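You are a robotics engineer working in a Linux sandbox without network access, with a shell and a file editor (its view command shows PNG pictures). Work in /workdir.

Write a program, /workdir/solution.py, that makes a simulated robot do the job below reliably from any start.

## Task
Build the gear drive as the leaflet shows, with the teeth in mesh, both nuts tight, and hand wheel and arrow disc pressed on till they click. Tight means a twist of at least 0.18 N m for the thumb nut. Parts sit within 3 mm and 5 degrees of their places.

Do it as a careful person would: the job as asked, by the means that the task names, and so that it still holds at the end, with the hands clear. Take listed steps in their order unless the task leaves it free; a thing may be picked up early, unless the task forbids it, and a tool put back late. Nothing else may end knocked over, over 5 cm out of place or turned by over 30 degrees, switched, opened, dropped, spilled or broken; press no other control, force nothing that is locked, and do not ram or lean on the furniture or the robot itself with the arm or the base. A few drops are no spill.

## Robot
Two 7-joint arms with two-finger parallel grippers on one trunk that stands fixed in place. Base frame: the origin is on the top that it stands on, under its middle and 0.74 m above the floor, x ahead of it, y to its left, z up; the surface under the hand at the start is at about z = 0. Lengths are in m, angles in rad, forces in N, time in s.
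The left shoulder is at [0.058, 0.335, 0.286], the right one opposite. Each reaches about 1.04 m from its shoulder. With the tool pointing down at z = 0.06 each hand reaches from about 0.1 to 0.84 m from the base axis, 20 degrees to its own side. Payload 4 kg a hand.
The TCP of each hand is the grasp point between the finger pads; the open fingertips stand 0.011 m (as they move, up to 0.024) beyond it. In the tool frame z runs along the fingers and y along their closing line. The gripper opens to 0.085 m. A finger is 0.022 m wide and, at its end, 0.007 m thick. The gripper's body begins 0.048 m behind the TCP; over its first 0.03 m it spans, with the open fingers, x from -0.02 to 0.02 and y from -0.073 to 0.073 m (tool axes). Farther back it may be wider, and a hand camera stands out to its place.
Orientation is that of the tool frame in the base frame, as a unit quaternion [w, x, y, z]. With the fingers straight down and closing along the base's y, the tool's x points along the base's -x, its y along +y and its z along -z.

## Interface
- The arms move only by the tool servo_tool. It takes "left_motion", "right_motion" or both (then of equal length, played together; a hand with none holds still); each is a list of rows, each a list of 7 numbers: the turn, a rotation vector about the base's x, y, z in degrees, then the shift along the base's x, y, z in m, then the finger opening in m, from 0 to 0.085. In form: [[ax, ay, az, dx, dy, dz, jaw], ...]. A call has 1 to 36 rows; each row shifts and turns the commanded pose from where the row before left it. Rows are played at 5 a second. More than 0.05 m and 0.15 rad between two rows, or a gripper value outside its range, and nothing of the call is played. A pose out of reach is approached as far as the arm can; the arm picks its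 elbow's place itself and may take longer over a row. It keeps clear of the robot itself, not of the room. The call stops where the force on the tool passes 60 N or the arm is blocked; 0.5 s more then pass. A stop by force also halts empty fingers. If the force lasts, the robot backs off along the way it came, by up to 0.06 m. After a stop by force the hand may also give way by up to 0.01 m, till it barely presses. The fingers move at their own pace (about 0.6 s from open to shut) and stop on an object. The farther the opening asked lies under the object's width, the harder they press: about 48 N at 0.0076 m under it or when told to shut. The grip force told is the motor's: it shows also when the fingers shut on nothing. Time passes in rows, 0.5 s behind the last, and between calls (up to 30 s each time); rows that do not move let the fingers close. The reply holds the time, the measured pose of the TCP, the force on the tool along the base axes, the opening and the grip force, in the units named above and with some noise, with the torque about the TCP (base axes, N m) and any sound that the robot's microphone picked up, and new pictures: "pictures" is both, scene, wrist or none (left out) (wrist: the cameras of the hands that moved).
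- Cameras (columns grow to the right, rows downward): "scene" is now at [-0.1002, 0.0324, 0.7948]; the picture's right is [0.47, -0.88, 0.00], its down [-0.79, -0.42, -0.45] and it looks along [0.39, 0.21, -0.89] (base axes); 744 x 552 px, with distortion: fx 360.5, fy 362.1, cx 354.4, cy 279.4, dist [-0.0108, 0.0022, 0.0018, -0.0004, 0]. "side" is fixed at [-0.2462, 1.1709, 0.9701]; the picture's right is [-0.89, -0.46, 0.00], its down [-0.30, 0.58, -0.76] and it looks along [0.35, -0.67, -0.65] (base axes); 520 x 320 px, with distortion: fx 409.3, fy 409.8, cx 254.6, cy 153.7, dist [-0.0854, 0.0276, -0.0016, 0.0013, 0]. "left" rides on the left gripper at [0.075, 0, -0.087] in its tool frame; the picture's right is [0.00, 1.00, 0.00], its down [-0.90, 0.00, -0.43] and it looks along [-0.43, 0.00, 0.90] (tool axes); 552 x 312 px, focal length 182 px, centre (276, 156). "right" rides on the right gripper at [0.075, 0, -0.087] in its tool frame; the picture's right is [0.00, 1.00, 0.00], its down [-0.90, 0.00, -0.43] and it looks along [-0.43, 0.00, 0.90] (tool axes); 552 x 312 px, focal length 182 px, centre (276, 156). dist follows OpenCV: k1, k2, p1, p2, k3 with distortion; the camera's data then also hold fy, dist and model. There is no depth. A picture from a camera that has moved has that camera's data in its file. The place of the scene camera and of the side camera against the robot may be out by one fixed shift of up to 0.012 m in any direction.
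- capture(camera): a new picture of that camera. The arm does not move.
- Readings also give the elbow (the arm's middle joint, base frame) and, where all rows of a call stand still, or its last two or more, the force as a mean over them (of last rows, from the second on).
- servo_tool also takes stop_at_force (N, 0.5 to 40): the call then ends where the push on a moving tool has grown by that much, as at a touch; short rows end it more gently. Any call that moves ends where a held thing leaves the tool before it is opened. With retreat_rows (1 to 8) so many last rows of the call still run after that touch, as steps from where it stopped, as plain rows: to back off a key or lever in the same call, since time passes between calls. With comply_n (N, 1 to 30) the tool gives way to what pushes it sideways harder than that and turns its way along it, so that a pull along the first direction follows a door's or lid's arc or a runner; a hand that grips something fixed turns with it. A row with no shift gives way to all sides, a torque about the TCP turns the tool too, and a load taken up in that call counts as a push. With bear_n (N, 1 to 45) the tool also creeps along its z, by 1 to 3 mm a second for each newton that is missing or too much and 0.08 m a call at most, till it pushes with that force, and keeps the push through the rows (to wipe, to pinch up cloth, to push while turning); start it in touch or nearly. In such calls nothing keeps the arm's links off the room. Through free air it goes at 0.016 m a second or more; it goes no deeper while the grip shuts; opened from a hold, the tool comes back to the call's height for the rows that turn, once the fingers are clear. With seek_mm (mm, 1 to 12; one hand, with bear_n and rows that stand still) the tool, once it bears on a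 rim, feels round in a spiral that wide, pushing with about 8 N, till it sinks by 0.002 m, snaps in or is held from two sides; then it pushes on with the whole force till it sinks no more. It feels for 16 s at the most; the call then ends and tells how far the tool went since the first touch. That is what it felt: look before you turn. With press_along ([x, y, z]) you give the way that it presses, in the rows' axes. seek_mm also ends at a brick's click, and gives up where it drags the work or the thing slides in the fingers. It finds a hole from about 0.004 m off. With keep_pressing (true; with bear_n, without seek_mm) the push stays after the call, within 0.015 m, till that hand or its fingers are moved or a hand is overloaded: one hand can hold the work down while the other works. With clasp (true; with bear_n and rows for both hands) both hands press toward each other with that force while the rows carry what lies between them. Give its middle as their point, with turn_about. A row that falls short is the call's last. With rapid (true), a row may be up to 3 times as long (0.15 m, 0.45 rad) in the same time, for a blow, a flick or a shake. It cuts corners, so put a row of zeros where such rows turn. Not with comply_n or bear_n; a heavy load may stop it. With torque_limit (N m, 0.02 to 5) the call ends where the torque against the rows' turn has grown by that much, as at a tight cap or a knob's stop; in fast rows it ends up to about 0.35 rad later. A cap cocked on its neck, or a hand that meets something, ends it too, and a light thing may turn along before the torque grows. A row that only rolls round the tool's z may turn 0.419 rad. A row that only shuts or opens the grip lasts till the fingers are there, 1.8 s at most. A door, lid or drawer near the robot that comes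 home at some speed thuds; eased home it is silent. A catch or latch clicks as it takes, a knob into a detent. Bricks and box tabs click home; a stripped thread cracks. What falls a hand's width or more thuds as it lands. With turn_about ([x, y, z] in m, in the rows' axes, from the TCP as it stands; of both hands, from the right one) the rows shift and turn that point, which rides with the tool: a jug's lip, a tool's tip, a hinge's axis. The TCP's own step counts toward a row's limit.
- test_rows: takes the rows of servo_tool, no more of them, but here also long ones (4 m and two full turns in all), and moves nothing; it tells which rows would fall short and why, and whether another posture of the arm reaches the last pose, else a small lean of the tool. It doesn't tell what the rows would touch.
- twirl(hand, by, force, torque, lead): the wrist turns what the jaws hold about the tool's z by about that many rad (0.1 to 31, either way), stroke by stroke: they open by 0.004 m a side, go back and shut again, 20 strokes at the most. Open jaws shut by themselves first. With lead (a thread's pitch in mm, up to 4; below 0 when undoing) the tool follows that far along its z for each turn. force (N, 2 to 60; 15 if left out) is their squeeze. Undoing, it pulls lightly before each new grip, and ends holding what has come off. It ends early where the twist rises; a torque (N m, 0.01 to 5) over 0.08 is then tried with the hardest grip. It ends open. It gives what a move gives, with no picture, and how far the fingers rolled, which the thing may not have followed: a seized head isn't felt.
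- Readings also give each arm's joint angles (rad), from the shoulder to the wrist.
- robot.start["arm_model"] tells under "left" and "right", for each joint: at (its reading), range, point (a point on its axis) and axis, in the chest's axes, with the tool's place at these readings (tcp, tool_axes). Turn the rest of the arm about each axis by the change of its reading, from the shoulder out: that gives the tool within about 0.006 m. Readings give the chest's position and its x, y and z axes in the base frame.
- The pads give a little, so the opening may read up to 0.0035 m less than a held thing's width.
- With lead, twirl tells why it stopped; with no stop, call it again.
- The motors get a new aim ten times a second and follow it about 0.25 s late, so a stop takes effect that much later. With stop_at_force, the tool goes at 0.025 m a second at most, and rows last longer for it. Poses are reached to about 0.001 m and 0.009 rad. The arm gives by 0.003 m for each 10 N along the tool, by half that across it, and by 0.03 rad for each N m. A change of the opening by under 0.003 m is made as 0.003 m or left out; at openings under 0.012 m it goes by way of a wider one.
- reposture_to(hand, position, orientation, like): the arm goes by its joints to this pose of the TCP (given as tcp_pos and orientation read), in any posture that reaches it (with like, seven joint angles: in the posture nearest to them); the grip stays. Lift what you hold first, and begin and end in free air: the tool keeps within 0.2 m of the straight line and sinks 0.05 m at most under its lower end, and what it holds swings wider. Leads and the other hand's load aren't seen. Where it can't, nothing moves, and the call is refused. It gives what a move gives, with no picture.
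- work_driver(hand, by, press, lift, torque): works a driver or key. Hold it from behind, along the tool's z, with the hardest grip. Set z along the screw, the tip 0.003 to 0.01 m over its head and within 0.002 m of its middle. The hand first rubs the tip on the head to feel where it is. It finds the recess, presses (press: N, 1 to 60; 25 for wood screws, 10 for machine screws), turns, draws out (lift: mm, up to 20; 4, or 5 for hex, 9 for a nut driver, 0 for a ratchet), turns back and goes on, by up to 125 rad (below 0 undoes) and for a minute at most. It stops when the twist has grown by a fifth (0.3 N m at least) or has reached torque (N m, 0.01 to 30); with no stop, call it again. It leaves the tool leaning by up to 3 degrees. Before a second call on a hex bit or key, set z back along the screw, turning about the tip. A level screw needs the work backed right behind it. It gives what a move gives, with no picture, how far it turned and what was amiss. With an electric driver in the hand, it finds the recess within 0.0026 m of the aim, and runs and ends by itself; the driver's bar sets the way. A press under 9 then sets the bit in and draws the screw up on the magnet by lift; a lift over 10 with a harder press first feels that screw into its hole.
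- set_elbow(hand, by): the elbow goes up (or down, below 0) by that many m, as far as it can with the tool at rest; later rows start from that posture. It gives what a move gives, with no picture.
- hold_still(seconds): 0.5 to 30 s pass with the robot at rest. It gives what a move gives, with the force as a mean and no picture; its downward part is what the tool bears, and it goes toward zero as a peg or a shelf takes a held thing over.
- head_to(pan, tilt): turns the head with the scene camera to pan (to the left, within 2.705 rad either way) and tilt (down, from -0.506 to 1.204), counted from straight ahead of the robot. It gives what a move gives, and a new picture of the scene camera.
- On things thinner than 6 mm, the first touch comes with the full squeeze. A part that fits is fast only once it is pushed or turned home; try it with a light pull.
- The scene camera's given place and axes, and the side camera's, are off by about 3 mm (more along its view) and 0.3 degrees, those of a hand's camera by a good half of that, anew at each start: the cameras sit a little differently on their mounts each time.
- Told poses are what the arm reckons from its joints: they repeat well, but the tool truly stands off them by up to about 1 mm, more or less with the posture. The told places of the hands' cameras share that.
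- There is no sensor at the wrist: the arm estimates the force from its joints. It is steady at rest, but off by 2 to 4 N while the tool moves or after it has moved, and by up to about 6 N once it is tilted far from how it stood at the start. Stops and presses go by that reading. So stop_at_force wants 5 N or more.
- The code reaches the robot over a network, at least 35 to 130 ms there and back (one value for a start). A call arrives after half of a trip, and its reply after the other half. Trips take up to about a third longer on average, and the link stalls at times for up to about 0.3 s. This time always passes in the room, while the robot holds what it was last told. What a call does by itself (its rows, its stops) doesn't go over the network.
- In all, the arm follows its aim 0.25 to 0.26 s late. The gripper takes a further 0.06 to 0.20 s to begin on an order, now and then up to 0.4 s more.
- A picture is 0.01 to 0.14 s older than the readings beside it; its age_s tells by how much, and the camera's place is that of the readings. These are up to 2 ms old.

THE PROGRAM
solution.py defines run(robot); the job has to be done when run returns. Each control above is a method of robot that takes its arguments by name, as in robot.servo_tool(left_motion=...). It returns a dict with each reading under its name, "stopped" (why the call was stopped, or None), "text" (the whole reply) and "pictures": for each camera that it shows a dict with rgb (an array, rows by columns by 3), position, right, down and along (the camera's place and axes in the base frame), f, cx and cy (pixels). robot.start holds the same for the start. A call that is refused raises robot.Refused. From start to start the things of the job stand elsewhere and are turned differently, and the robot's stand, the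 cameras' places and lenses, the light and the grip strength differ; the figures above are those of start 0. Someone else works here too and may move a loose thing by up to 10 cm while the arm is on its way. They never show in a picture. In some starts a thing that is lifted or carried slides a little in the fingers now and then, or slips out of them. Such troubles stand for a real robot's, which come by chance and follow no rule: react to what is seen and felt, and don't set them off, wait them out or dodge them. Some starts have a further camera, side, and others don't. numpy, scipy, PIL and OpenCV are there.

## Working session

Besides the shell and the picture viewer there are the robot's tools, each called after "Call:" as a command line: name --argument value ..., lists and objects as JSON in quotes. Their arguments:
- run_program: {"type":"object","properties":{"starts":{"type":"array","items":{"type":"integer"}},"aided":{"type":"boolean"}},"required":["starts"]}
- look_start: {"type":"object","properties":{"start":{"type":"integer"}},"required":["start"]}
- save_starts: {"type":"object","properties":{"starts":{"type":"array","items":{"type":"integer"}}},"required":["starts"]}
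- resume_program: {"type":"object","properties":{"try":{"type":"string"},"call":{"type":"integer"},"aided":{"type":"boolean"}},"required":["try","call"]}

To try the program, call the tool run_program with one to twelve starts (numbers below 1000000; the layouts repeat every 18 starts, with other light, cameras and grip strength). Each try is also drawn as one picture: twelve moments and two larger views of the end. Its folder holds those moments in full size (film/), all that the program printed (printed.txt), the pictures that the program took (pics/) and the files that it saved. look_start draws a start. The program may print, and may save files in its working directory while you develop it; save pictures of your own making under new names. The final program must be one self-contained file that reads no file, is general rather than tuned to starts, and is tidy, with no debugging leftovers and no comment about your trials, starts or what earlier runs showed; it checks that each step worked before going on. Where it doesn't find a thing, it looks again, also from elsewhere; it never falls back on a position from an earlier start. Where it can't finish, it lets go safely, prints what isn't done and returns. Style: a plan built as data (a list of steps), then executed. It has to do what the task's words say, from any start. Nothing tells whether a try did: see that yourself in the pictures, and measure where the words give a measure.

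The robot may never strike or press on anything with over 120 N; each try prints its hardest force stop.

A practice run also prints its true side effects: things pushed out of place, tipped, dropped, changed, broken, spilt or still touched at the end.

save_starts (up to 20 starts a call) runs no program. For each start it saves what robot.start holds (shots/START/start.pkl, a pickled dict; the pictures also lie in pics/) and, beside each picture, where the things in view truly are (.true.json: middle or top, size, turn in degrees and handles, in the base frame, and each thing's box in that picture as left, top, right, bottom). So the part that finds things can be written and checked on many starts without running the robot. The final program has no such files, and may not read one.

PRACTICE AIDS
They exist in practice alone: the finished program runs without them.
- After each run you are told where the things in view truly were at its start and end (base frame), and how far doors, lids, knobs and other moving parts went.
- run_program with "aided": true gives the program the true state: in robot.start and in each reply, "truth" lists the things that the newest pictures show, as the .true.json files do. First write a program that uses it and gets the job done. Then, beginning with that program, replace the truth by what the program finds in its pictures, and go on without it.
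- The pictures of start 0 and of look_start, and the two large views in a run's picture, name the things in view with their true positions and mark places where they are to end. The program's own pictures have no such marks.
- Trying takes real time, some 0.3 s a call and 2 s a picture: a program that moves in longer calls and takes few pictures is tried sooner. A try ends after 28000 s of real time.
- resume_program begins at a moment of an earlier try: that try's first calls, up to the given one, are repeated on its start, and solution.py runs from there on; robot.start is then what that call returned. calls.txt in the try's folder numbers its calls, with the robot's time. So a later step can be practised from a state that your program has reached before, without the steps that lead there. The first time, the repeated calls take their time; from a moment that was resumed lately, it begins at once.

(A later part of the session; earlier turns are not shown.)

View /workdir/tmp/v.png

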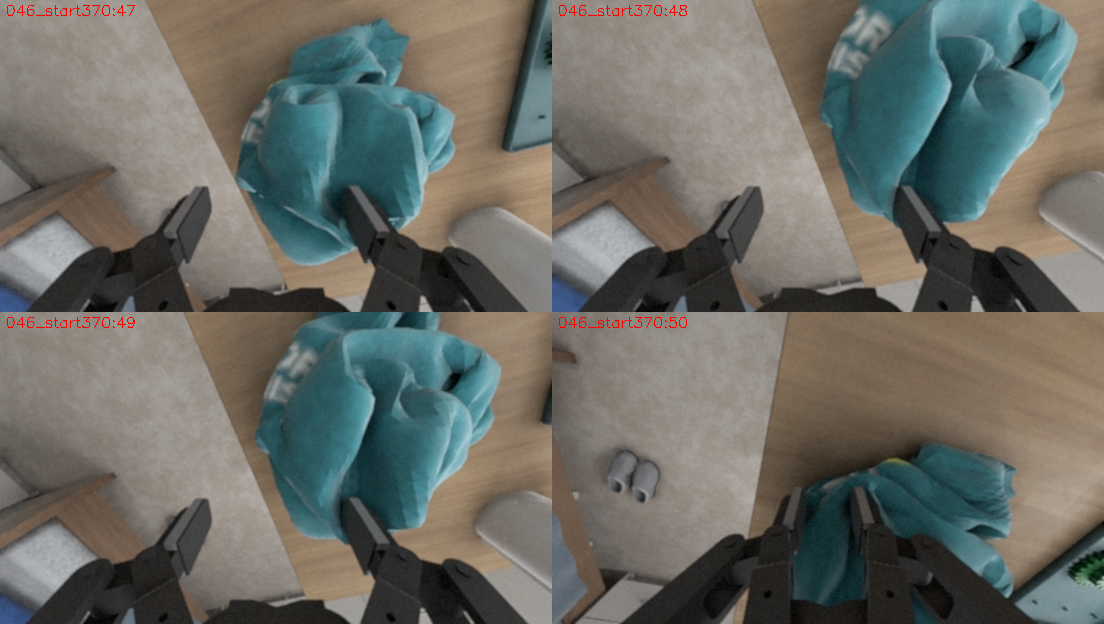

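```bash
cd /workdir && cat dev/src/10_head.py dev/src/20_plan.py
```

```text
"""Builds the gear drive of the leaflet: PLAN lists the steps and Job carries them out.

Lengths are in metres and angles in radians, except in the tables of the kit (millimetres).
A frame is a 4 x 4 matrix. A tool pose is (x, y, z, yaw, tilt): the fingers close across the
heading `yaw` and point down, swung toward that heading by `tilt`.
"""
import itertools
from contextlib import suppress
from dataclasses import dataclass

import cv2
import numpy as np
from scipy.spatial.transform import Rotation

MM = 0.001
DEG = np.pi / 180
TURN = 2 * np.pi


class Setback(Exception):
    """An attempt at a step did not work; the step may be tried again."""


class OutOfReach(Setback):
    """The arm has no way to any of the poses that would do."""


# ---------------------------------------------------------------- geometry

def wrap(angle, period=TURN):
    return (angle + period / 2) % period - period / 2


def length(vectors):
    return np.linalg.norm(vectors, axis=-1)


def unit(vectors):
    return vectors / (length(vectors)[..., None] + 1e-12)


def frame(x=0.0, y=0.0, z=0.0, yaw=0.0, pitch=0.0):
    """The frame at a point, turned about z and then about its own y. Takes arrays too."""
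    x, y, z, yaw, pitch = np.broadcast_arrays(x, y, z, yaw, pitch)
    cy, sy, cp, sp, o = np.cos(yaw), np.sin(yaw), np.cos(pitch), np.sin(pitch), 0.0 * x
    cells = [cy * cp, -sy, cy * sp, x, sy * cp, cy, sy * sp, y, -sp, o, cp, z, o, o, o, o + 1]
    return np.stack(cells, -1).reshape(x.shape + (4, 4))


def nudge(values):
    """The frame shifted by the first three values and turned by the rotation vector after them."""
    moved = frame(*values[:3])
    moved[..., :3, :3] = Rotation.from_rotvec(np.transpose(values[3:6])).as_matrix()
    return moved


def between(start, end, shares):
    """Frames on the straight way from one frame to another."""
    gap = within(start, end)
    values = np.r_[gap[:3, 3], Rotation.from_matrix(gap[:3, :3]).as_rotvec()]
    return np.array([start @ nudge(share * values) for share in shares])


def apart(one, other):
    """The distance and the angle between two frames."""
    gap = within(one, other)
    return np.array([length(gap[:3, 3]), Rotation.from_matrix(gap[:3, :3]).magnitude()])


def carry(frames, points):
    """Points given in a frame (or in each of many), told in the frame outside."""
    turned = np.asarray(points, float) @ np.swapaxes(frames[..., :3, :3], -1, -2)
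    return turned + (frames[:3, 3] if frames.ndim == 2 else frames[..., None, :3, 3])


def within(outer, inner):
    """The frame `inner` as seen from the frame `outer`."""
    return np.linalg.inv(outer) @ inner


def yaw_of(place):
    return np.arctan2(place[1, 0] - place[0, 1], place[0, 0] + place[1, 1])


def combinations(*choices):
    """Every way to choose one of each, as one array for each choice."""
    return np.array(list(itertools.product(*choices)), float).T


def lean_of(place):
    return np.arccos(np.clip(place[2, 2], -1, 1))


def has_fallen(place):
    return lean_of(place) > 45 * DEG


# ---------------------------------------------------------------- the kit

class Prism:
    """An upright prism over an outline; a clockwise outline is a hole, a flat one a marking."""

    def __init__(self, outline, low, high, radius=0.0):
        self.outline = np.array(outline, float) * MM
        self.low, self.high, self.radius = low * MM, high * MM, radius * MM
        self.solid = high > low and cv2.contourArea(np.float32(outline), True) > 0

    def samples(self):
        """Points along the outline and the normals there, away from the material."""
        points, normals = [], []
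        for a, b in zip(self.outline, np.roll(self.outline, -1, 0)):
            count = max(1, round(np.sqrt(length(b - a) / MM) * 3 - 3))
            for share in (np.arange(count) + 1) / (count + 1):
                points.append(a + share * (b - a))
                normals.append(unit(np.array([b[1] - a[1], a[0] - b[0]])))
        return np.array(points), np.array(normals)


def cylinder(radius, low, high, x=0.0, way=1):
    angles = way * np.linspace(0, TURN, 4 * round(4 + radius / 2), endpoint=False)
    return Prism(np.c_[x + radius * np.cos(angles), radius * np.sin(angles)], low, high, radius)


def hole(radius, low, high, x=0.0):
    return cylinder(radius, low, high, x, way=-1)


def box(x0, x1, y0, y1, low, high):
    return Prism([(x0, y0), (x1, y0), (x1, y1), (x0, y1)], low, high)


def toothed(teeth, low, high):
    """A gear wheel. On its x axis the small one has a tooth and the large one a gap."""
    flank = [(-3.0, 1.9), (0.0, 1.6), (2.2, 0.6)]
    tooth = np.array([1.25 * teeth + r - 1j * w for r, w in flank]
                     + [1.25 * teeth + r + 1j * w for r, w in flank[::-1]])
    angles = (np.arange(teeth) + (0.5 if teeth == LARGE else 0)) * TURN / teeth
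    outline = (np.exp(1j * angles)[:, None] * tooth).ravel()
    return Prism(np.c_[outline.real, outline.imag], low, high)


class Shape:
    """A part made of prisms, its origin in the middle of its foot."""

    CELL, BEVEL = 0.25 * MM, 0.6 * MM

    def __init__(self, name, colour, prisms, width=0, tips=(0, 0), symmetry=0, waist=0, leans=()):
        self.name, self.colour, self.prisms = name, colour, prisms
        self.width = width * MM                # where the fingers take it
        self.tips = np.array(tips) * MM        # lowest and highest place for the fingertips
        self.symmetry = symmetry * DEG         # the turn after which it looks alike; 0 if round
        self.waist = waist * MM                # where along its axis to take it if it has fallen over
        self.height = max(prism.high for prism in prisms)
        self.radius = max(length(prism.outline).max() for prism in prisms)
        self.top = self.relief((p, p.high if p.solid else p.low) for p in sorted(prisms, key=lambda p: p.high))
        self.bottom = self.relief((p, p.low) for p in sorted(prisms, key=lambda p: -p.low))
        rims = []
        for prism in prisms:
            points, normals = prism.samples()
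            one = np.ones(len(points))
            for z, other in sorted({(prism.low, prism.high), (prism.high, prism.low)}):
                inset = np.sign(other - z) * self.BEVEL if prism.solid and prism.radius else 0
                rims.append(np.c_[points, (z + inset) * one, normals, 0 * one, (other - z) * one])
        self.rims = np.vstack(rims)
        fallen = [frame(pitch=lean * DEG) @ frame(z=-self.height / 2) for lean in leans]
        self.rests = [frame()] + [frame(z=-self.lowest(way)) @ way for way in fallen]    # upright first

    def lowest(self, place):
        return carry(place, self.rims[:, :3])[..., 2].min(-1)

    def relief(self, layers):
        """A map of heights, painted with (prism, height) pairs one over the other."""
        heights = np.zeros((2 * int(self.radius / self.CELL) + 9,) * 2, np.float32)
        for prism, height in layers:
            cv2.fillPoly(heights, [np.int32(np.round(prism.outline / self.CELL)) + len(heights) // 2], height)
        return heights

    def contains(self, points):
        cells = np.round(points[..., :2] / self.CELL).astype(int) + len(self.top) // 2
        column, row = np.moveaxis(cells.clip(0, len(self.top) - 1), -1, 0)
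        return (self.bottom[row, column] < points[..., 2]) & (points[..., 2] < self.top[row, column])

    def edges(self, eye, focal):
        """The edge points that a camera at `eye` can make out, and the edges' directions there."""
        points, normals, wall = self.rims[:, :3], self.rims[:, 3:6], self.rims[:, 6]
        facing = (unit(eye - points) * normals).sum(1)
        wall_pixels = np.abs(wall) * facing * focal / length(eye - points)
        keep = np.where(wall * (eye[2] - points[:, 2]) > 0, facing > 0, (wall_pixels <= 0) | (wall_pixels > 3.5))
        points, normals = points[keep], normals[keep]
        ways = np.cross([0, 0, 1], normals)
        for prism in self.prisms:
            centre = prism.outline.mean(0)
            away = eye[:2] - centre
            if prism.solid and prism.radius and length(away) > prism.radius + 0.2 * abs(eye[2]):
                heights = np.arange(prism.low + 1.5 * MM, prism.high - MM, 2 * MM)
                for side in (-1, 1):
                    angle = np.arctan2(away[1], away[0]) + side * np.arccos(prism.radius / length(away))
                    out = np.tile([np.cos(angle), np.sin(angle), 0], (len(heights), 1))
                    points = np.vstack([points, np.c_[centre + prism.radius * out[:, :2], heights]])
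                    normals = np.vstack([normals, out])
                    ways = np.vstack([ways, 0 * out + [0, 0, 1]])
        steps = np.arange(1, 60, 1.5)[:, None, None] * MM
        hidden = self.contains(points + 0.5 * MM * normals + steps * unit(eye - points)).any(0)
        return points[~hidden], ways[~hidden]

    def faces(self, place):
        """The faces of the part standing at `place`: together they cover its silhouette."""
        for prism in self.prisms:
            if prism.solid:
                one = np.ones(len(prism.outline))
                low, high = (carry(place, np.c_[prism.outline, z * one]) for z in (prism.low, prism.high))
                yield np.stack([low, high])
                yield np.stack([low, high, np.roll(high, 1, 0), np.roll(low, 1, 0)], 1)


TRAY, RIM = 5 * MM, 13 * MM                        # heights of a tray's floor and of its rim
ON_WORK = 8 * MM                                   # a small part that lies higher is on the bed
SMALL, LARGE = 12, 20                              # numbers of teeth
SHAFTS = {-60: 35.5, -20: 52, 20: 52, 60: 45.5}    # place along the bed: height
POSTS = (-110, 110)
LEAFLET, LEAN = (0.19, 0.21, 0.265), 30 * DEG      # its depth, half width and height; how it leans back

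PINS = Shape("shafts and posts", "grey", [cylinder(2.8, 12, top, x) for x, top in SHAFTS.items()]
             + [cylinder(8, 10, 43, x) for x in POSTS] + [cylinder(2.8, 43, 61, x) for x in POSTS])
BED = Shape("bed", "grey", [box(-129.5, 129.5, -44.6, 44.6, 0, 9.5)]
            + [box(x - 23.5, x + 23.5, -29.7, -24.8, 10, 10) for x in (-60, 60)]
            + [cylinder(8, 10, 12, x) for x in SHAFTS] + PINS.prisms)
WORDS = Shape("TURN and SLOW", "white", [box(x - 25, x + 25, -44, -29, 9, 10) for x in (-60, 60)])
SHORT = Shape("short spacer", "white", [cylinder(9, 0, 10), hole(3.1, 0, 10)],
              width=18, tips=(1.5, 7.5), waist=5, leans=[90])
TALL = Shape("tall spacer", "black", [cylinder(8.8, 0.3, 19.7), hole(3.1, 0, 20)],
             width=18, tips=(4, 14), waist=10, leans=[90])
RED = Shape("red pinion", "red", [toothed(SMALL, 0, 9), hole(3.3, 0, 9), cylinder(7.5, 9, 40), cylinder(4.5, 40, 49)],
            width=15, tips=(17, 25), symmetry=30, waist=29, leans=[107])
YELLOW, GREEN = (Shape(colour + " double gear", colour, [toothed(LARGE, 0, 9), toothed(SMALL, 9, 19), hole(3.3, 0, 19)],
                       width=54, tips=(1.5, 4), symmetry=90, waist=4.5, leans=[90, 180])
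                 for colour in ("yellow", "green"))
BLUE = Shape("blue gear", "blue", [toothed(LARGE, 0, 9), hole(3.3, 0, 9), cylinder(7.5, 9, 20), cylinder(4.5, 20, 29)],
             width=54, tips=(1.5, 4), symmetry=18, waist=4.5, leans=[90, 138])
BAR = Shape("bridge bar", "white", [box(-123, 123, -13, 13, 0, 6)]
            + [hole(3.65, 0, 6, x) for x in (-110, -20, 20, 110)] + [hole(8, 0, 6, x) for x in (-60, 60)],
            width=26, tips=(-0.5, 1), symmetry=180)
BAR.rests.append(nudge([0, 3 * MM, 13 * MM, 90 * DEG, 0, 0]))       # on its long edge
NUT = Shape("thumb nut", "black", [cylinder(13, 4, 14.6), cylinder(7.5, 0, 4), hole(3.1, 0, 15)],
            width=26, tips=(4, 10), waist=9.5, leans=[90, 180])
WHEEL = Shape("hand wheel", "orange", [cylinder(24, 0, 12), hole(4.7, 0, 12), cylinder(4, 12, 30, 17)],
              width=48, tips=(2, 7), symmetry=360, waist=6, leans=[90, -154])
DISC = Shape("arrow disc", "black",
             [cylinder(20.9, 0.6, 11.2), hole(4.7, 0, 11.7), Prism([(-6.5, 6), (6.5, 6), (0, 20)], 12.1, 12.1)],
             width=42, tips=(2, 7), symmetry=360, waist=6, leans=[90, 180])


# ---------------------------------------------------------------- the plan

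@dataclass(frozen=True)
class Step:
    action: str             # the method of Job that does it
    part: Shape
    x: float                # the part's place along the bed, from TURN to SLOW
    z: float                # the height of its foot afterwards
    entry: float = 61       # the height of the tip of what it slides onto
    meshes: Shape = None    # the gear whose teeth it meets

    def seat(self, spin=0.0):
        """The part's frame in the bed's."""
        return frame(self.x * MM, 0, self.z * MM, spin)

    @property
    def mounting(self):
        """The step that puts this step's part on."""
        return next(step for step in PLAN if (step.part, step.x) == (self.part, self.x))

    def __str__(self):
        return f"{self.action} the {self.part.name} at {self.x:+} mm"


PLAN = [
    Step("mount", SHORT, 20, 12, SHAFTS[20]),
    Step("mount", TALL, 60, 12, SHAFTS[60]),
    Step("mount", RED, -60, 12, SHAFTS[-60]),
    Step("mount", YELLOW, -20, 12, SHAFTS[-20], meshes=RED),
    Step("mount", SHORT, -20, 31, SHAFTS[-20]),
    Step("mount", GREEN, 20, 22, SHAFTS[20], meshes=YELLOW),
    Step("mount", BLUE, 60, 32, SHAFTS[60], meshes=GREEN),
    Step("mount", BAR, 0, 43),
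    Step("mount", NUT, -110, 55),
    Step("tighten", NUT, -110, 49),
    Step("mount", NUT, 110, 55),
    Step("tighten", NUT, 110, 49),
    Step("mount", WHEEL, -60, 53.3),
    Step("press", WHEEL, -60, 52),
    Step("mount", DISC, 60, 53.3),
    Step("press", DISC, 60, 52),
]
PITCH = 1 * MM      # of the studs' thread
TIGHT = 0.27        # N m, half as much again as is asked
ATTEMPTS = 12       # at each step
GROPING = [(0, 0), (1.1, 0), (-1.1, 0), (0.55, 0.95), (0.55, -0.95), (-0.55, 0.95), (-0.55, -0.95),
           (2.1, 0), (-2.1, 0)]     # mm, where to try in turn if a part does not go on
```

```bash
cd /workdir && cat dev/src/30_vision.py
```

```text
# ---------------------------------------------------------------- seeing

# Hues as log(red / green) and log(blue / green), both counted from those of the wooden top.
# Some colours have a second, paler hue that they take on in bright light.
HUES = {"wood": [(0.03, -0.04)], "grey": [(-0.2, 0.27)], "tray": [(-0.49, 0.29)], "cloth": [(-0.95, 0.32)],
        "blue": [(-0.71, 0.84)], "green": [(-0.95, -0.3), (-0.6, -0.05)], "red": [(0.85, 0.16), (0.5, 0.15)],
        "yellow": [(0, -1.1), (-0.15, -0.35)], "orange": [(0.45, -0.6), (0.17, -0.3)]}
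PASSES_FOR = {"orange": ["wood", "yellow"], "white": ["light"], "black": ["dark"]}    # under glare


def wood_tone(tones, usual):
    """The tone of the top: the warmest that fills a good part of the picture, and not far colder than usual."""
    redder, bluer, _ = (tones - usual).T
    warmth = np.where((redder > -0.16) & (redder - bluer > -0.3) & (tones[:, 2] > 4), tones[:, 0] - tones[:, 1], -9)
    levels = np.arange(1.4, -0.5, -0.02)
    shares = np.array([np.mean(np.abs(warmth - level) < 0.04) for level in levels])
    level = levels[np.argmax(shares >= min(0.07, shares.max()))]
    return np.median(tones[np.abs(warmth - level) <= max(0.1, np.abs(warmth - level).min())], 0)


def classify(rgb, usual):
    """The tone of the top, the log brightness of each pixel, and for each colour the pixels that show it."""
    light = np.log(rgb + 10)
    tone = np.dstack([light[..., 0] - light[..., 1], light[..., 2] - light[..., 1], light.mean(2)])
    wood = wood_tone(tone[::3, ::3].reshape(-1, 3), usual)
    tone -= wood
    nearest = np.argmin([np.min([length(tone[..., :2] - hue) for hue in hues], 0) for hues in HUES.values()], 0)
    colours = {name: nearest == index for index, name in enumerate(HUES)}
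    ground = np.float32(colours["wood"] | colours["tray"])
    lit = cv2.blur(ground * (tone[..., 2] + 0.3 * colours["tray"]), (41, 41))
    shade = tone[..., 2] - lit / (cv2.blur(ground, (41, 41)) + 0.02)
    neutral = cv2.dilate(cv2.erode(np.uint8(colours["grey"]), np.ones((3, 3))), np.ones((7, 7))) > 0
    colours.update(white=(neutral & (shade > 0.15)) | (colours["grey"] & (shade > 0.05)),
                   black=neutral & (shade < -0.35 - 0.25 * colours["tray"]),
                   grey=colours["grey"] & (shade < 0.3),
                   light=(colours["grey"] | colours["wood"]) & (shade > -0.05),
                   dark=(colours["grey"] | colours["wood"]) & (shade < -0.4),
                   work=np.zeros(shade.shape, bool))     # the bed and what is built on it, once they are known
    return wood, tone[..., 2], colours


class Patch:
    """A square grid of cells, level, round a point."""

    def __init__(self, centre, reach, cell):
        self.centre, self.cell, self.half = np.array(centre[:2], float), cell, int(round(reach / cell))
        steps = np.arange(-self.half, self.half + 1) * cell
        self.xy = np.stack(np.meshgrid(steps, steps), -1) + self.centre

    def cells(self, points):
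        return (points[..., :2] - self.centre) / self.cell + self.half

    def read(self, layer, points):
        cells = np.round(self.cells(points)).astype(int).clip(0, 2 * self.half)
        return layer[cells[..., 1], cells[..., 0]]

    def grow(self, mask, by):
        """The mask widened by a length, or narrowed if that is below 0."""
        if by < 0:
            return ~self.grow(~mask, -by)
        return self.distance(mask) <= by + 1e-6

    def distance(self, mask):
        return cv2.distanceTransform(np.uint8(~mask), cv2.DIST_L2, 5) * self.cell


def paint(size, shape, place, project):
    """The mask that a part covers under a projection."""
    fine = np.zeros((5 * size[0], 5 * size[1]), np.uint8)
    for faces in shape.faces(place):
        for face in np.int32(np.round(5 * project(faces).clip(-2000, 4000))):
            cv2.fillPoly(fine, [face], 1)
    return fine[::5, ::5] > 0


def camera_frame(picture):
    camera = np.eye(4)
    camera[:3] = np.transpose([picture[key] for key in ("right", "down", "along", "position")])
    return camera


class View:
    """A picture with its camera, and the colour that each pixel shows."""

    def __init__(self, picture, correction=np.eye(4), usual_wood=(-1, 1, 0)):
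        self.camera = camera_frame(picture) @ correction
        self.eye = self.camera[:3, 3]
        self.focal = np.array([picture["f"], picture.get("fy", picture["f"])])
        self.centre = np.array([picture["cx"], picture["cy"]]) - 0.5
        self.dist = picture.get("dist", np.zeros(5))
        self.rgb = cv2.GaussianBlur(np.float32(picture["rgb"]), (0, 0), 0.6)
        self.hidden = np.zeros(self.rgb.shape[:2], bool)
        self.wood, self.light, self.colours = classify(self.rgb, usual_wood)

    def shows(self, *names):
        return np.any([self.colours[name] for name in names], 0) & ~self.hidden

    def may_show(self, name):
        return self.shows(name, *PASSES_FOR.get(name, []))

    def field(self):
        """The middle of what the picture shows of the table, and how far round it to search."""
        return ((0.3, 0.0), 0.7) if self.eye[2] > 0.6 else (self.eye[:2], self.eye[2])

    def project(self, points):
        local = (points - self.eye) @ self.camera[:3, :3]
        x, y = np.moveaxis(local[..., :2] / np.maximum(local[..., 2:], 0.01), -1, 0).clip(-4, 4)
        k1, k2, p1, p2, k3 = self.dist
        r2 = x * x + y * y
        radial = 1 + r2 * (k1 + r2 * (k2 + r2 * k3))
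        bent = [x * radial + 2 * p1 * x * y + p2 * (r2 + 2 * x * x),
                y * radial + 2 * p2 * x * y + p1 * (r2 + 2 * y * y)]
        return np.stack(bent, -1) * self.focal + self.centre

    def read(self, layer, points):
        """A layer of the picture at a table of points; 0 outside the picture."""
        return cv2.remap(np.float32(layer), np.float32(self.project(points)), None, cv2.INTER_LINEAR)

    def flatten(self, layer, patch, z):
        """A layer of the picture laid on the level plane at height z."""
        return self.read(layer, np.dstack([patch.xy, np.full(patch.xy.shape[:2], z)]))

    def shadow(self, shape, place, patch, z):
        """What a part covers of the level plane at height z."""
        def onto_plane(points):
            rays = points - self.eye
            return patch.cells(self.eye + rays * (z - self.eye[2]) / rays[..., 2:])
        return paint(patch.xy.shape, shape, place, onto_plane)

    def covered(self, things):
        """The pixels that the gripper or any of the (shape, place) pairs hide, with a margin."""
        mask = self.hidden.copy()
        mask[[0, -1]] = mask[:, [0, -1]] = True
        for shape, place in things:
            mask |= paint(mask.shape, shape, place, self.project)
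        return cv2.dilate(np.uint8(mask), np.ones((5, 5), np.uint8)) > 0

    def mark_work(self, things):
        """Notes where the bed and what is built on it show. There, white is what is far lighter than the bed."""
        work = self.colours["work"] = self.covered(things)
        bed = self.light[work & self.shows("grey")]
        for name in ("white", "light") if bed.size else ():
            self.colours[name] &= ~work | (self.light > np.quantile(bed, 0.4) + 0.35)

    def colour_share(self, shape, place):
        """How much of a part's silhouette shows a colour that may be its own."""
        body = paint(self.hidden.shape, shape, place, self.project) & ~self.hidden
        return self.may_show(shape.colour)[body].sum() / (body.sum() + 1)

    def nearest_edges(self, pixels, normals, reach):
        """How far along each normal the picture has an edge, in pixels, and how plain it is (0 to 1)."""
        steps = np.arange(-reach - 0.75, reach + 0.8, 0.25)
        lines = np.float32(pixels[:, None] + steps[:, None] * normals[:, None])
        profile = cv2.remap(self.rgb, lines, None, cv2.INTER_CUBIC, borderMode=cv2.BORDER_REPLICATE)
        slope = length(profile[:, 4:] - profile[:, :-4])
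        before, here, after, steps = slope[:, :-2], slope[:, 1:-1], slope[:, 2:], steps[3:-3]
        peaks = np.where((here >= before) & (here > after), here, 0)
        best = np.arange(len(pixels)), np.argmax(peaks * np.exp(-(steps / reach) ** 2), 1)
        bend = np.maximum(2 * here[best] - before[best] - after[best], 1e-6)
        offsets = steps[best[1]] + 0.125 * np.clip((after[best] - before[best]) / bend, -1, 1)
        return offsets, np.clip((peaks[best] - 3) / 20, 0, 1)


def align(shape, views, places, freedom, others=(), reaches=(4, 3, 2, 1.5)):
    """Finds the values at which the shape's edges lie on those of the pictures.

    `places(values)` gives its frame in each view, `freedom` the likely size of each value and
    `others` the things that may hide it. Returns the values and the share of the edges seen.
    """
    freedom = np.array(freedom, float)
    values, each = 0 * freedom, np.eye(len(freedom))
    open_pixels = [np.float32(~view.covered(others)) for view in views]
    for reach in reaches:
        found = []
        tried = zip(*(places((values + change) * freedom) for change in [0, *(0.001 * each)]))
        for view, is_open, (place, *nudged) in zip(views, open_pixels, tried):
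            points, ways = shape.edges(carry(np.linalg.inv(place), view.eye), view.focal[0])
            seen = view.read(is_open, carry(place, points)[None])[0] > 0.9
            if seen.sum() < 6:
                continue
            pixels = view.project(carry(place, points[seen]))
            along = view.project(carry(place, points[seen] + 1e-4 * ways[seen])) - pixels
            normals = unit(along)[:, ::-1] * [1, -1]
            rates = ((view.project(carry(np.array(nudged), points[seen])) - pixels) * normals).sum(2)
            found.append(np.column_stack([*(rates / 0.001), *view.nearest_edges(pixels, normals, reach)]))
        if not found:
            return 0 * freedom, 0.0
        found = np.vstack(found)
        rates, offsets, plain, step = found[:, :-2], found[:, -2], found[:, -1], 0 * values
        for tolerance in np.geomspace(reach / 2, 0.4, 5):
            weighted = rates.T * plain / (1 + ((offsets - rates @ step) / tolerance) ** 2)
            step = np.linalg.solve(weighted @ rates + each, weighted @ offsets - values)
        values += step
    return values * freedom, float(np.mean(plain * np.exp(-((offsets - rates @ step) / 0.7) ** 2)))


def fit(shape, views, start, freedom, others=(), reaches=(4, 3, 2, 1.5)):
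    """The shape's frame near `start`, and the share of its edges that the views show there."""
    def moved(values):
        return frame(*start[:3, 3]) @ nudge(values) @ frame(*-start[:3, 3]) @ start

    best, share = align(shape, views, lambda values: [moved(values)] * len(views), freedom, others, reaches)
    return moved(best), share


LEVEL = (5 * MM, 5 * MM, 0, 0, 0, 0.2)
ABOUT_LEVEL = (5 * MM, 5 * MM, 0.8 * MM, 0, 0, 0.2)
UPRIGHT = (5 * MM, 5 * MM, 5 * MM, 0, 0, 0.2)
ANYHOW = (5 * MM, 5 * MM, 5 * MM, 0.2, 0.2, 0.2)
LYING = (5 * MM, 5 * MM, 3 * MM, 0.03, 0.03, 0.2)
IN_HAND = (0.6 * MM, 0.6 * MM, 0.4 * MM, 0, 0, 0.1)
ON_AXIS = (0.4 * MM, 0.4 * MM, 2 * MM, 0, 0, 0.07)


def fit_any_spin(shape, views, start, freedom):
    """The best fit of a part whose turn about its own axis is not known."""
    step = 20 * DEG if shape.symmetry > np.pi else 4.5 * DEG
    starts = start @ frame(yaw=[0] if shape is BAR else np.arange(0, max(shape.symmetry, step), step))
    starts = starts[shape.lowest(starts) > shape.lowest(start) - MM]
    return max((fit(shape, views, each, freedom) for each in starts), key=lambda result: result[1])


def fit_slanting_bar(view, start):
    """The best fit of the bar if it may be propped on something. Frames are tried round the likeliest so far."""
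    rims, whiteness = BAR.rims[BAR.rims[:, 6] < 0][::3], np.log(view.rgb.min(2) + 10)
    level, ray = frame(*start[:3, 3], yaw_of(start)), unit(view.eye - start[:3, 3])
    dice, best = np.random.default_rng(0), np.zeros((1, 6))
    for spread in np.geomspace(1, 0.05, 7):
        values = dice.choice(best, 6000) + spread * dice.normal(0, [0.03, 0.006, 0.025, 0.4, 0.2, 0.04], (6000, 6))
        x, y, nearer, *turn = values.T
        places = frame(*np.outer(ray, nearer)) @ level @ nudge([x, y, 0, *turn])
        inside, outside = (view.read(whiteness, carry(places, rims[:, :3] + side * (1.5 + 4 * spread) * rims[:, 3:6]))
                           for side in (-MM, MM))
        order = np.argsort(np.tanh((outside - inside) / 0.15).mean(1))
        best = values[order[:150]]
    return fit(BAR, [view], places[order[0]], ANYHOW)


def attitude(shape, views, start, level):
    """The frame of a part that may have fallen over: upright, unless another way fits clearly better."""
    found = [(0, start)]
    for rest in shape.rests:
        for likeness, place in spot(views[0], shape, carry(start, [0, 0, shape.height / 2]), 0.015, level, rest)[:1]:
            pivot, upness = frame(*carry(place, [0, 0, shape.waist])), abs(rest[2, 2])
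            turns = frame(yaw=[0] if upness > 0.99 else YAWS if upness > 0.5 else [0, np.pi])
            place, _ = max((fit_any_spin(shape, views, way, UPRIGHT) for way in pivot @ turns @ within(pivot, place)),
                           key=lambda result: result[1])
            place, share = fit(shape, views, place, LYING)
            log("   attitude", f"{lean_of(place) / DEG:.0f} likeness {likeness:.2f} share {share:.2f} low {shape.lowest(place) / MM:.1f}")  #DEV
            sunk = np.clip(level - MM - shape.lowest(place), 0, 3 * MM)
            found.append((share + 0.5 * likeness - 0.03 * has_fallen(place) - 0.04 * sunk / MM, place))
    return max(found, key=lambda result: result[0])[1]


def resting_place(shape, views, start, level):
    """A loose part's frame: flat on the surface at `level`, unless the views show otherwise."""
    if has_fallen(start):
        return fit(shape, views, start, LYING)[0]
    middle = frame(z=shape.prisms[0].high / 2)
    centre, eye = (start @ middle)[:3, 3], views[0].eye
    centre = eye + (centre - eye) * (level + middle[2, 3] - eye[2]) / (centre[2] - eye[2])
    flat, flat_share = fit(shape, views, frame(*centre[:2], level, yaw_of(start)), ABOUT_LEVEL)
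    tipped = [flat @ middle @ frame(yaw=yaw, pitch=20 * DEG) @ frame(yaw=-yaw) @ np.linalg.inv(middle)
              for yaw in YAWS[::4]]
    place, share = max((fit(shape, views, each, ANYHOW) for each in [start, flat, *tipped]), key=lambda r: r[1])
    log("   resting", f"level {level} flat {flat_share:.2f} free {share:.2f} lean {lean_of(place) / DEG:.1f}", (place - flat)[:3, 3] / MM)  #DEV
    differs = (lean_of(place) > 6 * DEG or abs(place[2, 3] - level) > 3 * MM) and place[2, 3] > -1.5 * MM
    return place if (len(views) > 1 or shape is BAR) and differs and share > flat_share + 0.08 else flat


def label_contrast(view, bed):
    """How much redder the line by the word TURN shows than that by SLOW."""
    lines = [[(side * x, -27.2, 10) for x in range(40, 81, 2)] for side in (-1, 1)]
    colours = np.log(view.read(view.rgb, carry(bed, np.array(lines) * MM)) + 10)
    turn, slow = (colours[..., 0] - colours[..., 2]).mean(1)
    return turn - slow


def find_leaflet(view):
    """The frame at the middle of the leaflet's foot, with x pointing behind it."""
    ground = view.shows("wood", "tray")
    printed = view.shows("white") & (cv2.blur(np.abs(cv2.Laplacian(view.light, -1)), (21, 21)) > 0.02)
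    face = [(z * np.tan(LEAN), y, z) for z in (0.08, 0.14, 0.2) for y in np.linspace(-0.16, 0.16, 5)]

    def border(out):
        sides = [(z * np.tan(LEAN), side * (LEAFLET[1] + out), z)
                 for side in (-1, 1) for z in np.linspace(0.01, 0.08, 5)]
        return sides + [(-out, y, 0) for y in np.linspace(-0.18, 0.18, 10)]

    def share(layer, points):
        found = view.read(cv2.blur(np.float32(layer), (5, 5)), carry(places, points).reshape(41 * 41, -1, 3))
        return found.reshape(len(places), -1).mean(1)

    best = np.array([0.45, 0, 0])
    for gap, spans in ((0.025, [0.3, 0.7, 1.2]), (0.008, [0.03, 0.04, 0.1])):
        x, y, yaw = choices = combinations(*np.linspace(best - spans, best + spans, 41).T)
        places = frame(x, y, 0, yaw)
        index = np.argmax(share(ground, border(gap)) - share(ground, border(-gap)) + share(printed, face))
        best = choices[:, index]
    log("   leaflet", best[:2] / MM, best[2] / DEG)  #DEV
    return places[index]


def grain(picture):
    """The squared slope of a picture as complex numbers, so that rise and fall count alike."""
    smooth = np.atleast_3d(cv2.GaussianBlur(np.float32(picture), (0, 0), 0.7))
    return np.sum((np.gradient(smooth, axis=1) + 1j * np.gradient(smooth, axis=0)) ** 2, 2)


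def spot(view, shape, centre, reach, z=TRAY / 2, rest=frame()):
    """Where a part seems to rest, within reach of a point: a list of (likeness, frame).

    The likeness is how much more the part's colour shows inside its outline than round it,
    or else how well the picture's edges follow that outline.
    """
    long = shape in (BAR, BED)
    plane, cell = z + shape.prisms[0].high, (3 if long else 1 + view.eye[2]) * MM
    near = Patch(centre, shape.radius + shape.height + 0.01, cell)
    patch = Patch(centre, reach + near.half * cell, cell)
    own, seen, ground, grey = (view.flatten(view.shows(*colours), patch, plane)
                               for colours in ([shape.colour], view.colours, ["wood", "tray", "work"], ["grey"]))
    akin, edges = view.flatten(view.may_show(shape.colour), patch, plane), grain(view.flatten(view.rgb, patch, plane))
    edges *= seen / (np.abs(edges) + 16)

    def share(layer, mask, whole=None):
        return cv2.filter2D(layer, -1, np.float32(mask) / (whole or mask.sum()), borderType=cv2.BORDER_CONSTANT)

    def likeness(yaw):
        body = view.shadow(shape, frame(*centre[:2], z, yaw) @ rest, near, plane)
        edge, ring = near.grow(body, 5 * MM) & ~body, near.grow(body, 11 * MM) & ~near.grow(body, 5 * MM)
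        inside = share(own, body) / np.maximum(share(seen, body), 0.7)
        contrast = inside - share(own, ring) - 0.6 * np.maximum(share(own, edge) - 0.2, 0)
        if not long:
            outline = grain(body)
            match = sum(share(part(edges), part(outline), np.abs(outline).sum()) for part in (np.real, np.imag))
            contrast = np.maximum(contrast, match * np.minimum(0.8, share(akin, body)))
        return contrast * np.minimum(1, share(1.3 * ground + 0.6 * grey, ring))

    yaws = np.arange(0, np.pi, 2 * DEG) if long else YAWS if abs(rest[2, 2]) < 0.99 else [0.0]
    scores = np.array([likeness(yaw) for yaw in yaws])
    best, found = scores.max(0), []
    while best.max() > 0.3:
        peak = np.unravel_index(best.argmax(), best.shape)
        if np.abs(patch.xy[peak] - patch.centre).max() <= reach + 3 * MM:
            yaw = yaws[scores[:, peak[0], peak[1]].argmax()]
            found.append((float(best[peak]), frame(*patch.xy[peak], z, yaw) @ rest))
        best[length(patch.xy - patch.xy[peak]) < 1.5 * shape.radius] = 0
    return found


def scan(view, shape, centre, reach, rests=(frame(),)):
    """Like spot, best first, but tile by tile, since a tall part's outline changes across a picture."""
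    count = 1 if shape in (BAR, BED) else int(np.ceil(reach / (0.15 * view.eye[2])))
    steps = (2 * np.arange(count) + 1 - count) * reach / count
    levels = {BED: [0], BAR: [0, RIM]}.get(shape, [TRAY / 2])
    found = [hit for *shift, z, rest in itertools.product(steps, steps, levels, rests)
             for hit in spot(view, shape, np.add(centre[:2], shift), reach / count, z, rest)]
    return sorted(found, key=lambda hit: -hit[0])


def level_under(view, shape, place):
    """The height of the surface that a part lies on."""
    if shape is BAR or shape.lowest(place) > ON_WORK:
        return shape.lowest(place)
    patch = Patch(place[:2, 3], 0.085, MM)
    own = view.shadow(shape, place, patch, RIM)
    beside = patch.grow(own, 7 * MM) & ~patch.grow(own, 2 * MM)
    wood, tray = (view.flatten(view.shows(colour), patch, RIM)[beside].sum() for colour in ("wood", "tray"))
    return TRAY * (tray > wood)


def surroundings(view, shape, place):
    """What the fingers could meet round a part, the work aside: points of plain things and of specks."""
    patch = Patch(place[:2, 3], max(0.085, shape.radius + 0.03), MM)
    wood, tray, work, seen = (view.flatten(view.shows(*colours), patch, RIM) > 0.5
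                              for colours in (["wood"], ["tray"], ["work"], view.colours))
    wood |= view.flatten(view.shows("wood"), patch, 3 * MM) > 0.5
    seen = patch.grow(seen, -3 * MM)
    own = patch.grow(view.shadow(shape, place, patch, RIM), 2 * MM)
    things = patch.grow(patch.grow(seen & ~wood & ~tray & ~work & ~own, -1.5 * MM), 1.5 * MM)
    inside = np.zeros(tray.shape, np.uint8)
    core = cv2.findNonZero(np.uint8(patch.grow(tray & ~work, -MM if shape is BAR else -3 * MM)))
    if core is not None:
        cv2.fillConvexPoly(inside, cv2.convexHull(core), 1)
    inside = patch.grow(inside > 0, 3 * MM) & ~patch.grow(patch.grow(wood, -2 * MM), 2 * MM)
    rim = inside & patch.grow(seen & ~inside, 5 * MM) & patch.grow(tray, 4 * MM)
    light = view.flatten(view.light, patch, TRAY)
    specks = np.abs(light - cv2.medianBlur(cv2.medianBlur(light, 5), 5)) > 0.07
    specks &= patch.grow(tray, -8 * MM) & ~own
    points = np.dstack([patch.xy, np.where(things, 0.03, RIM)])
    sparse = np.indices(tray.shape).sum(0) % 4 == 0
    return points[(things | rim) & sparse], points[specks]
```

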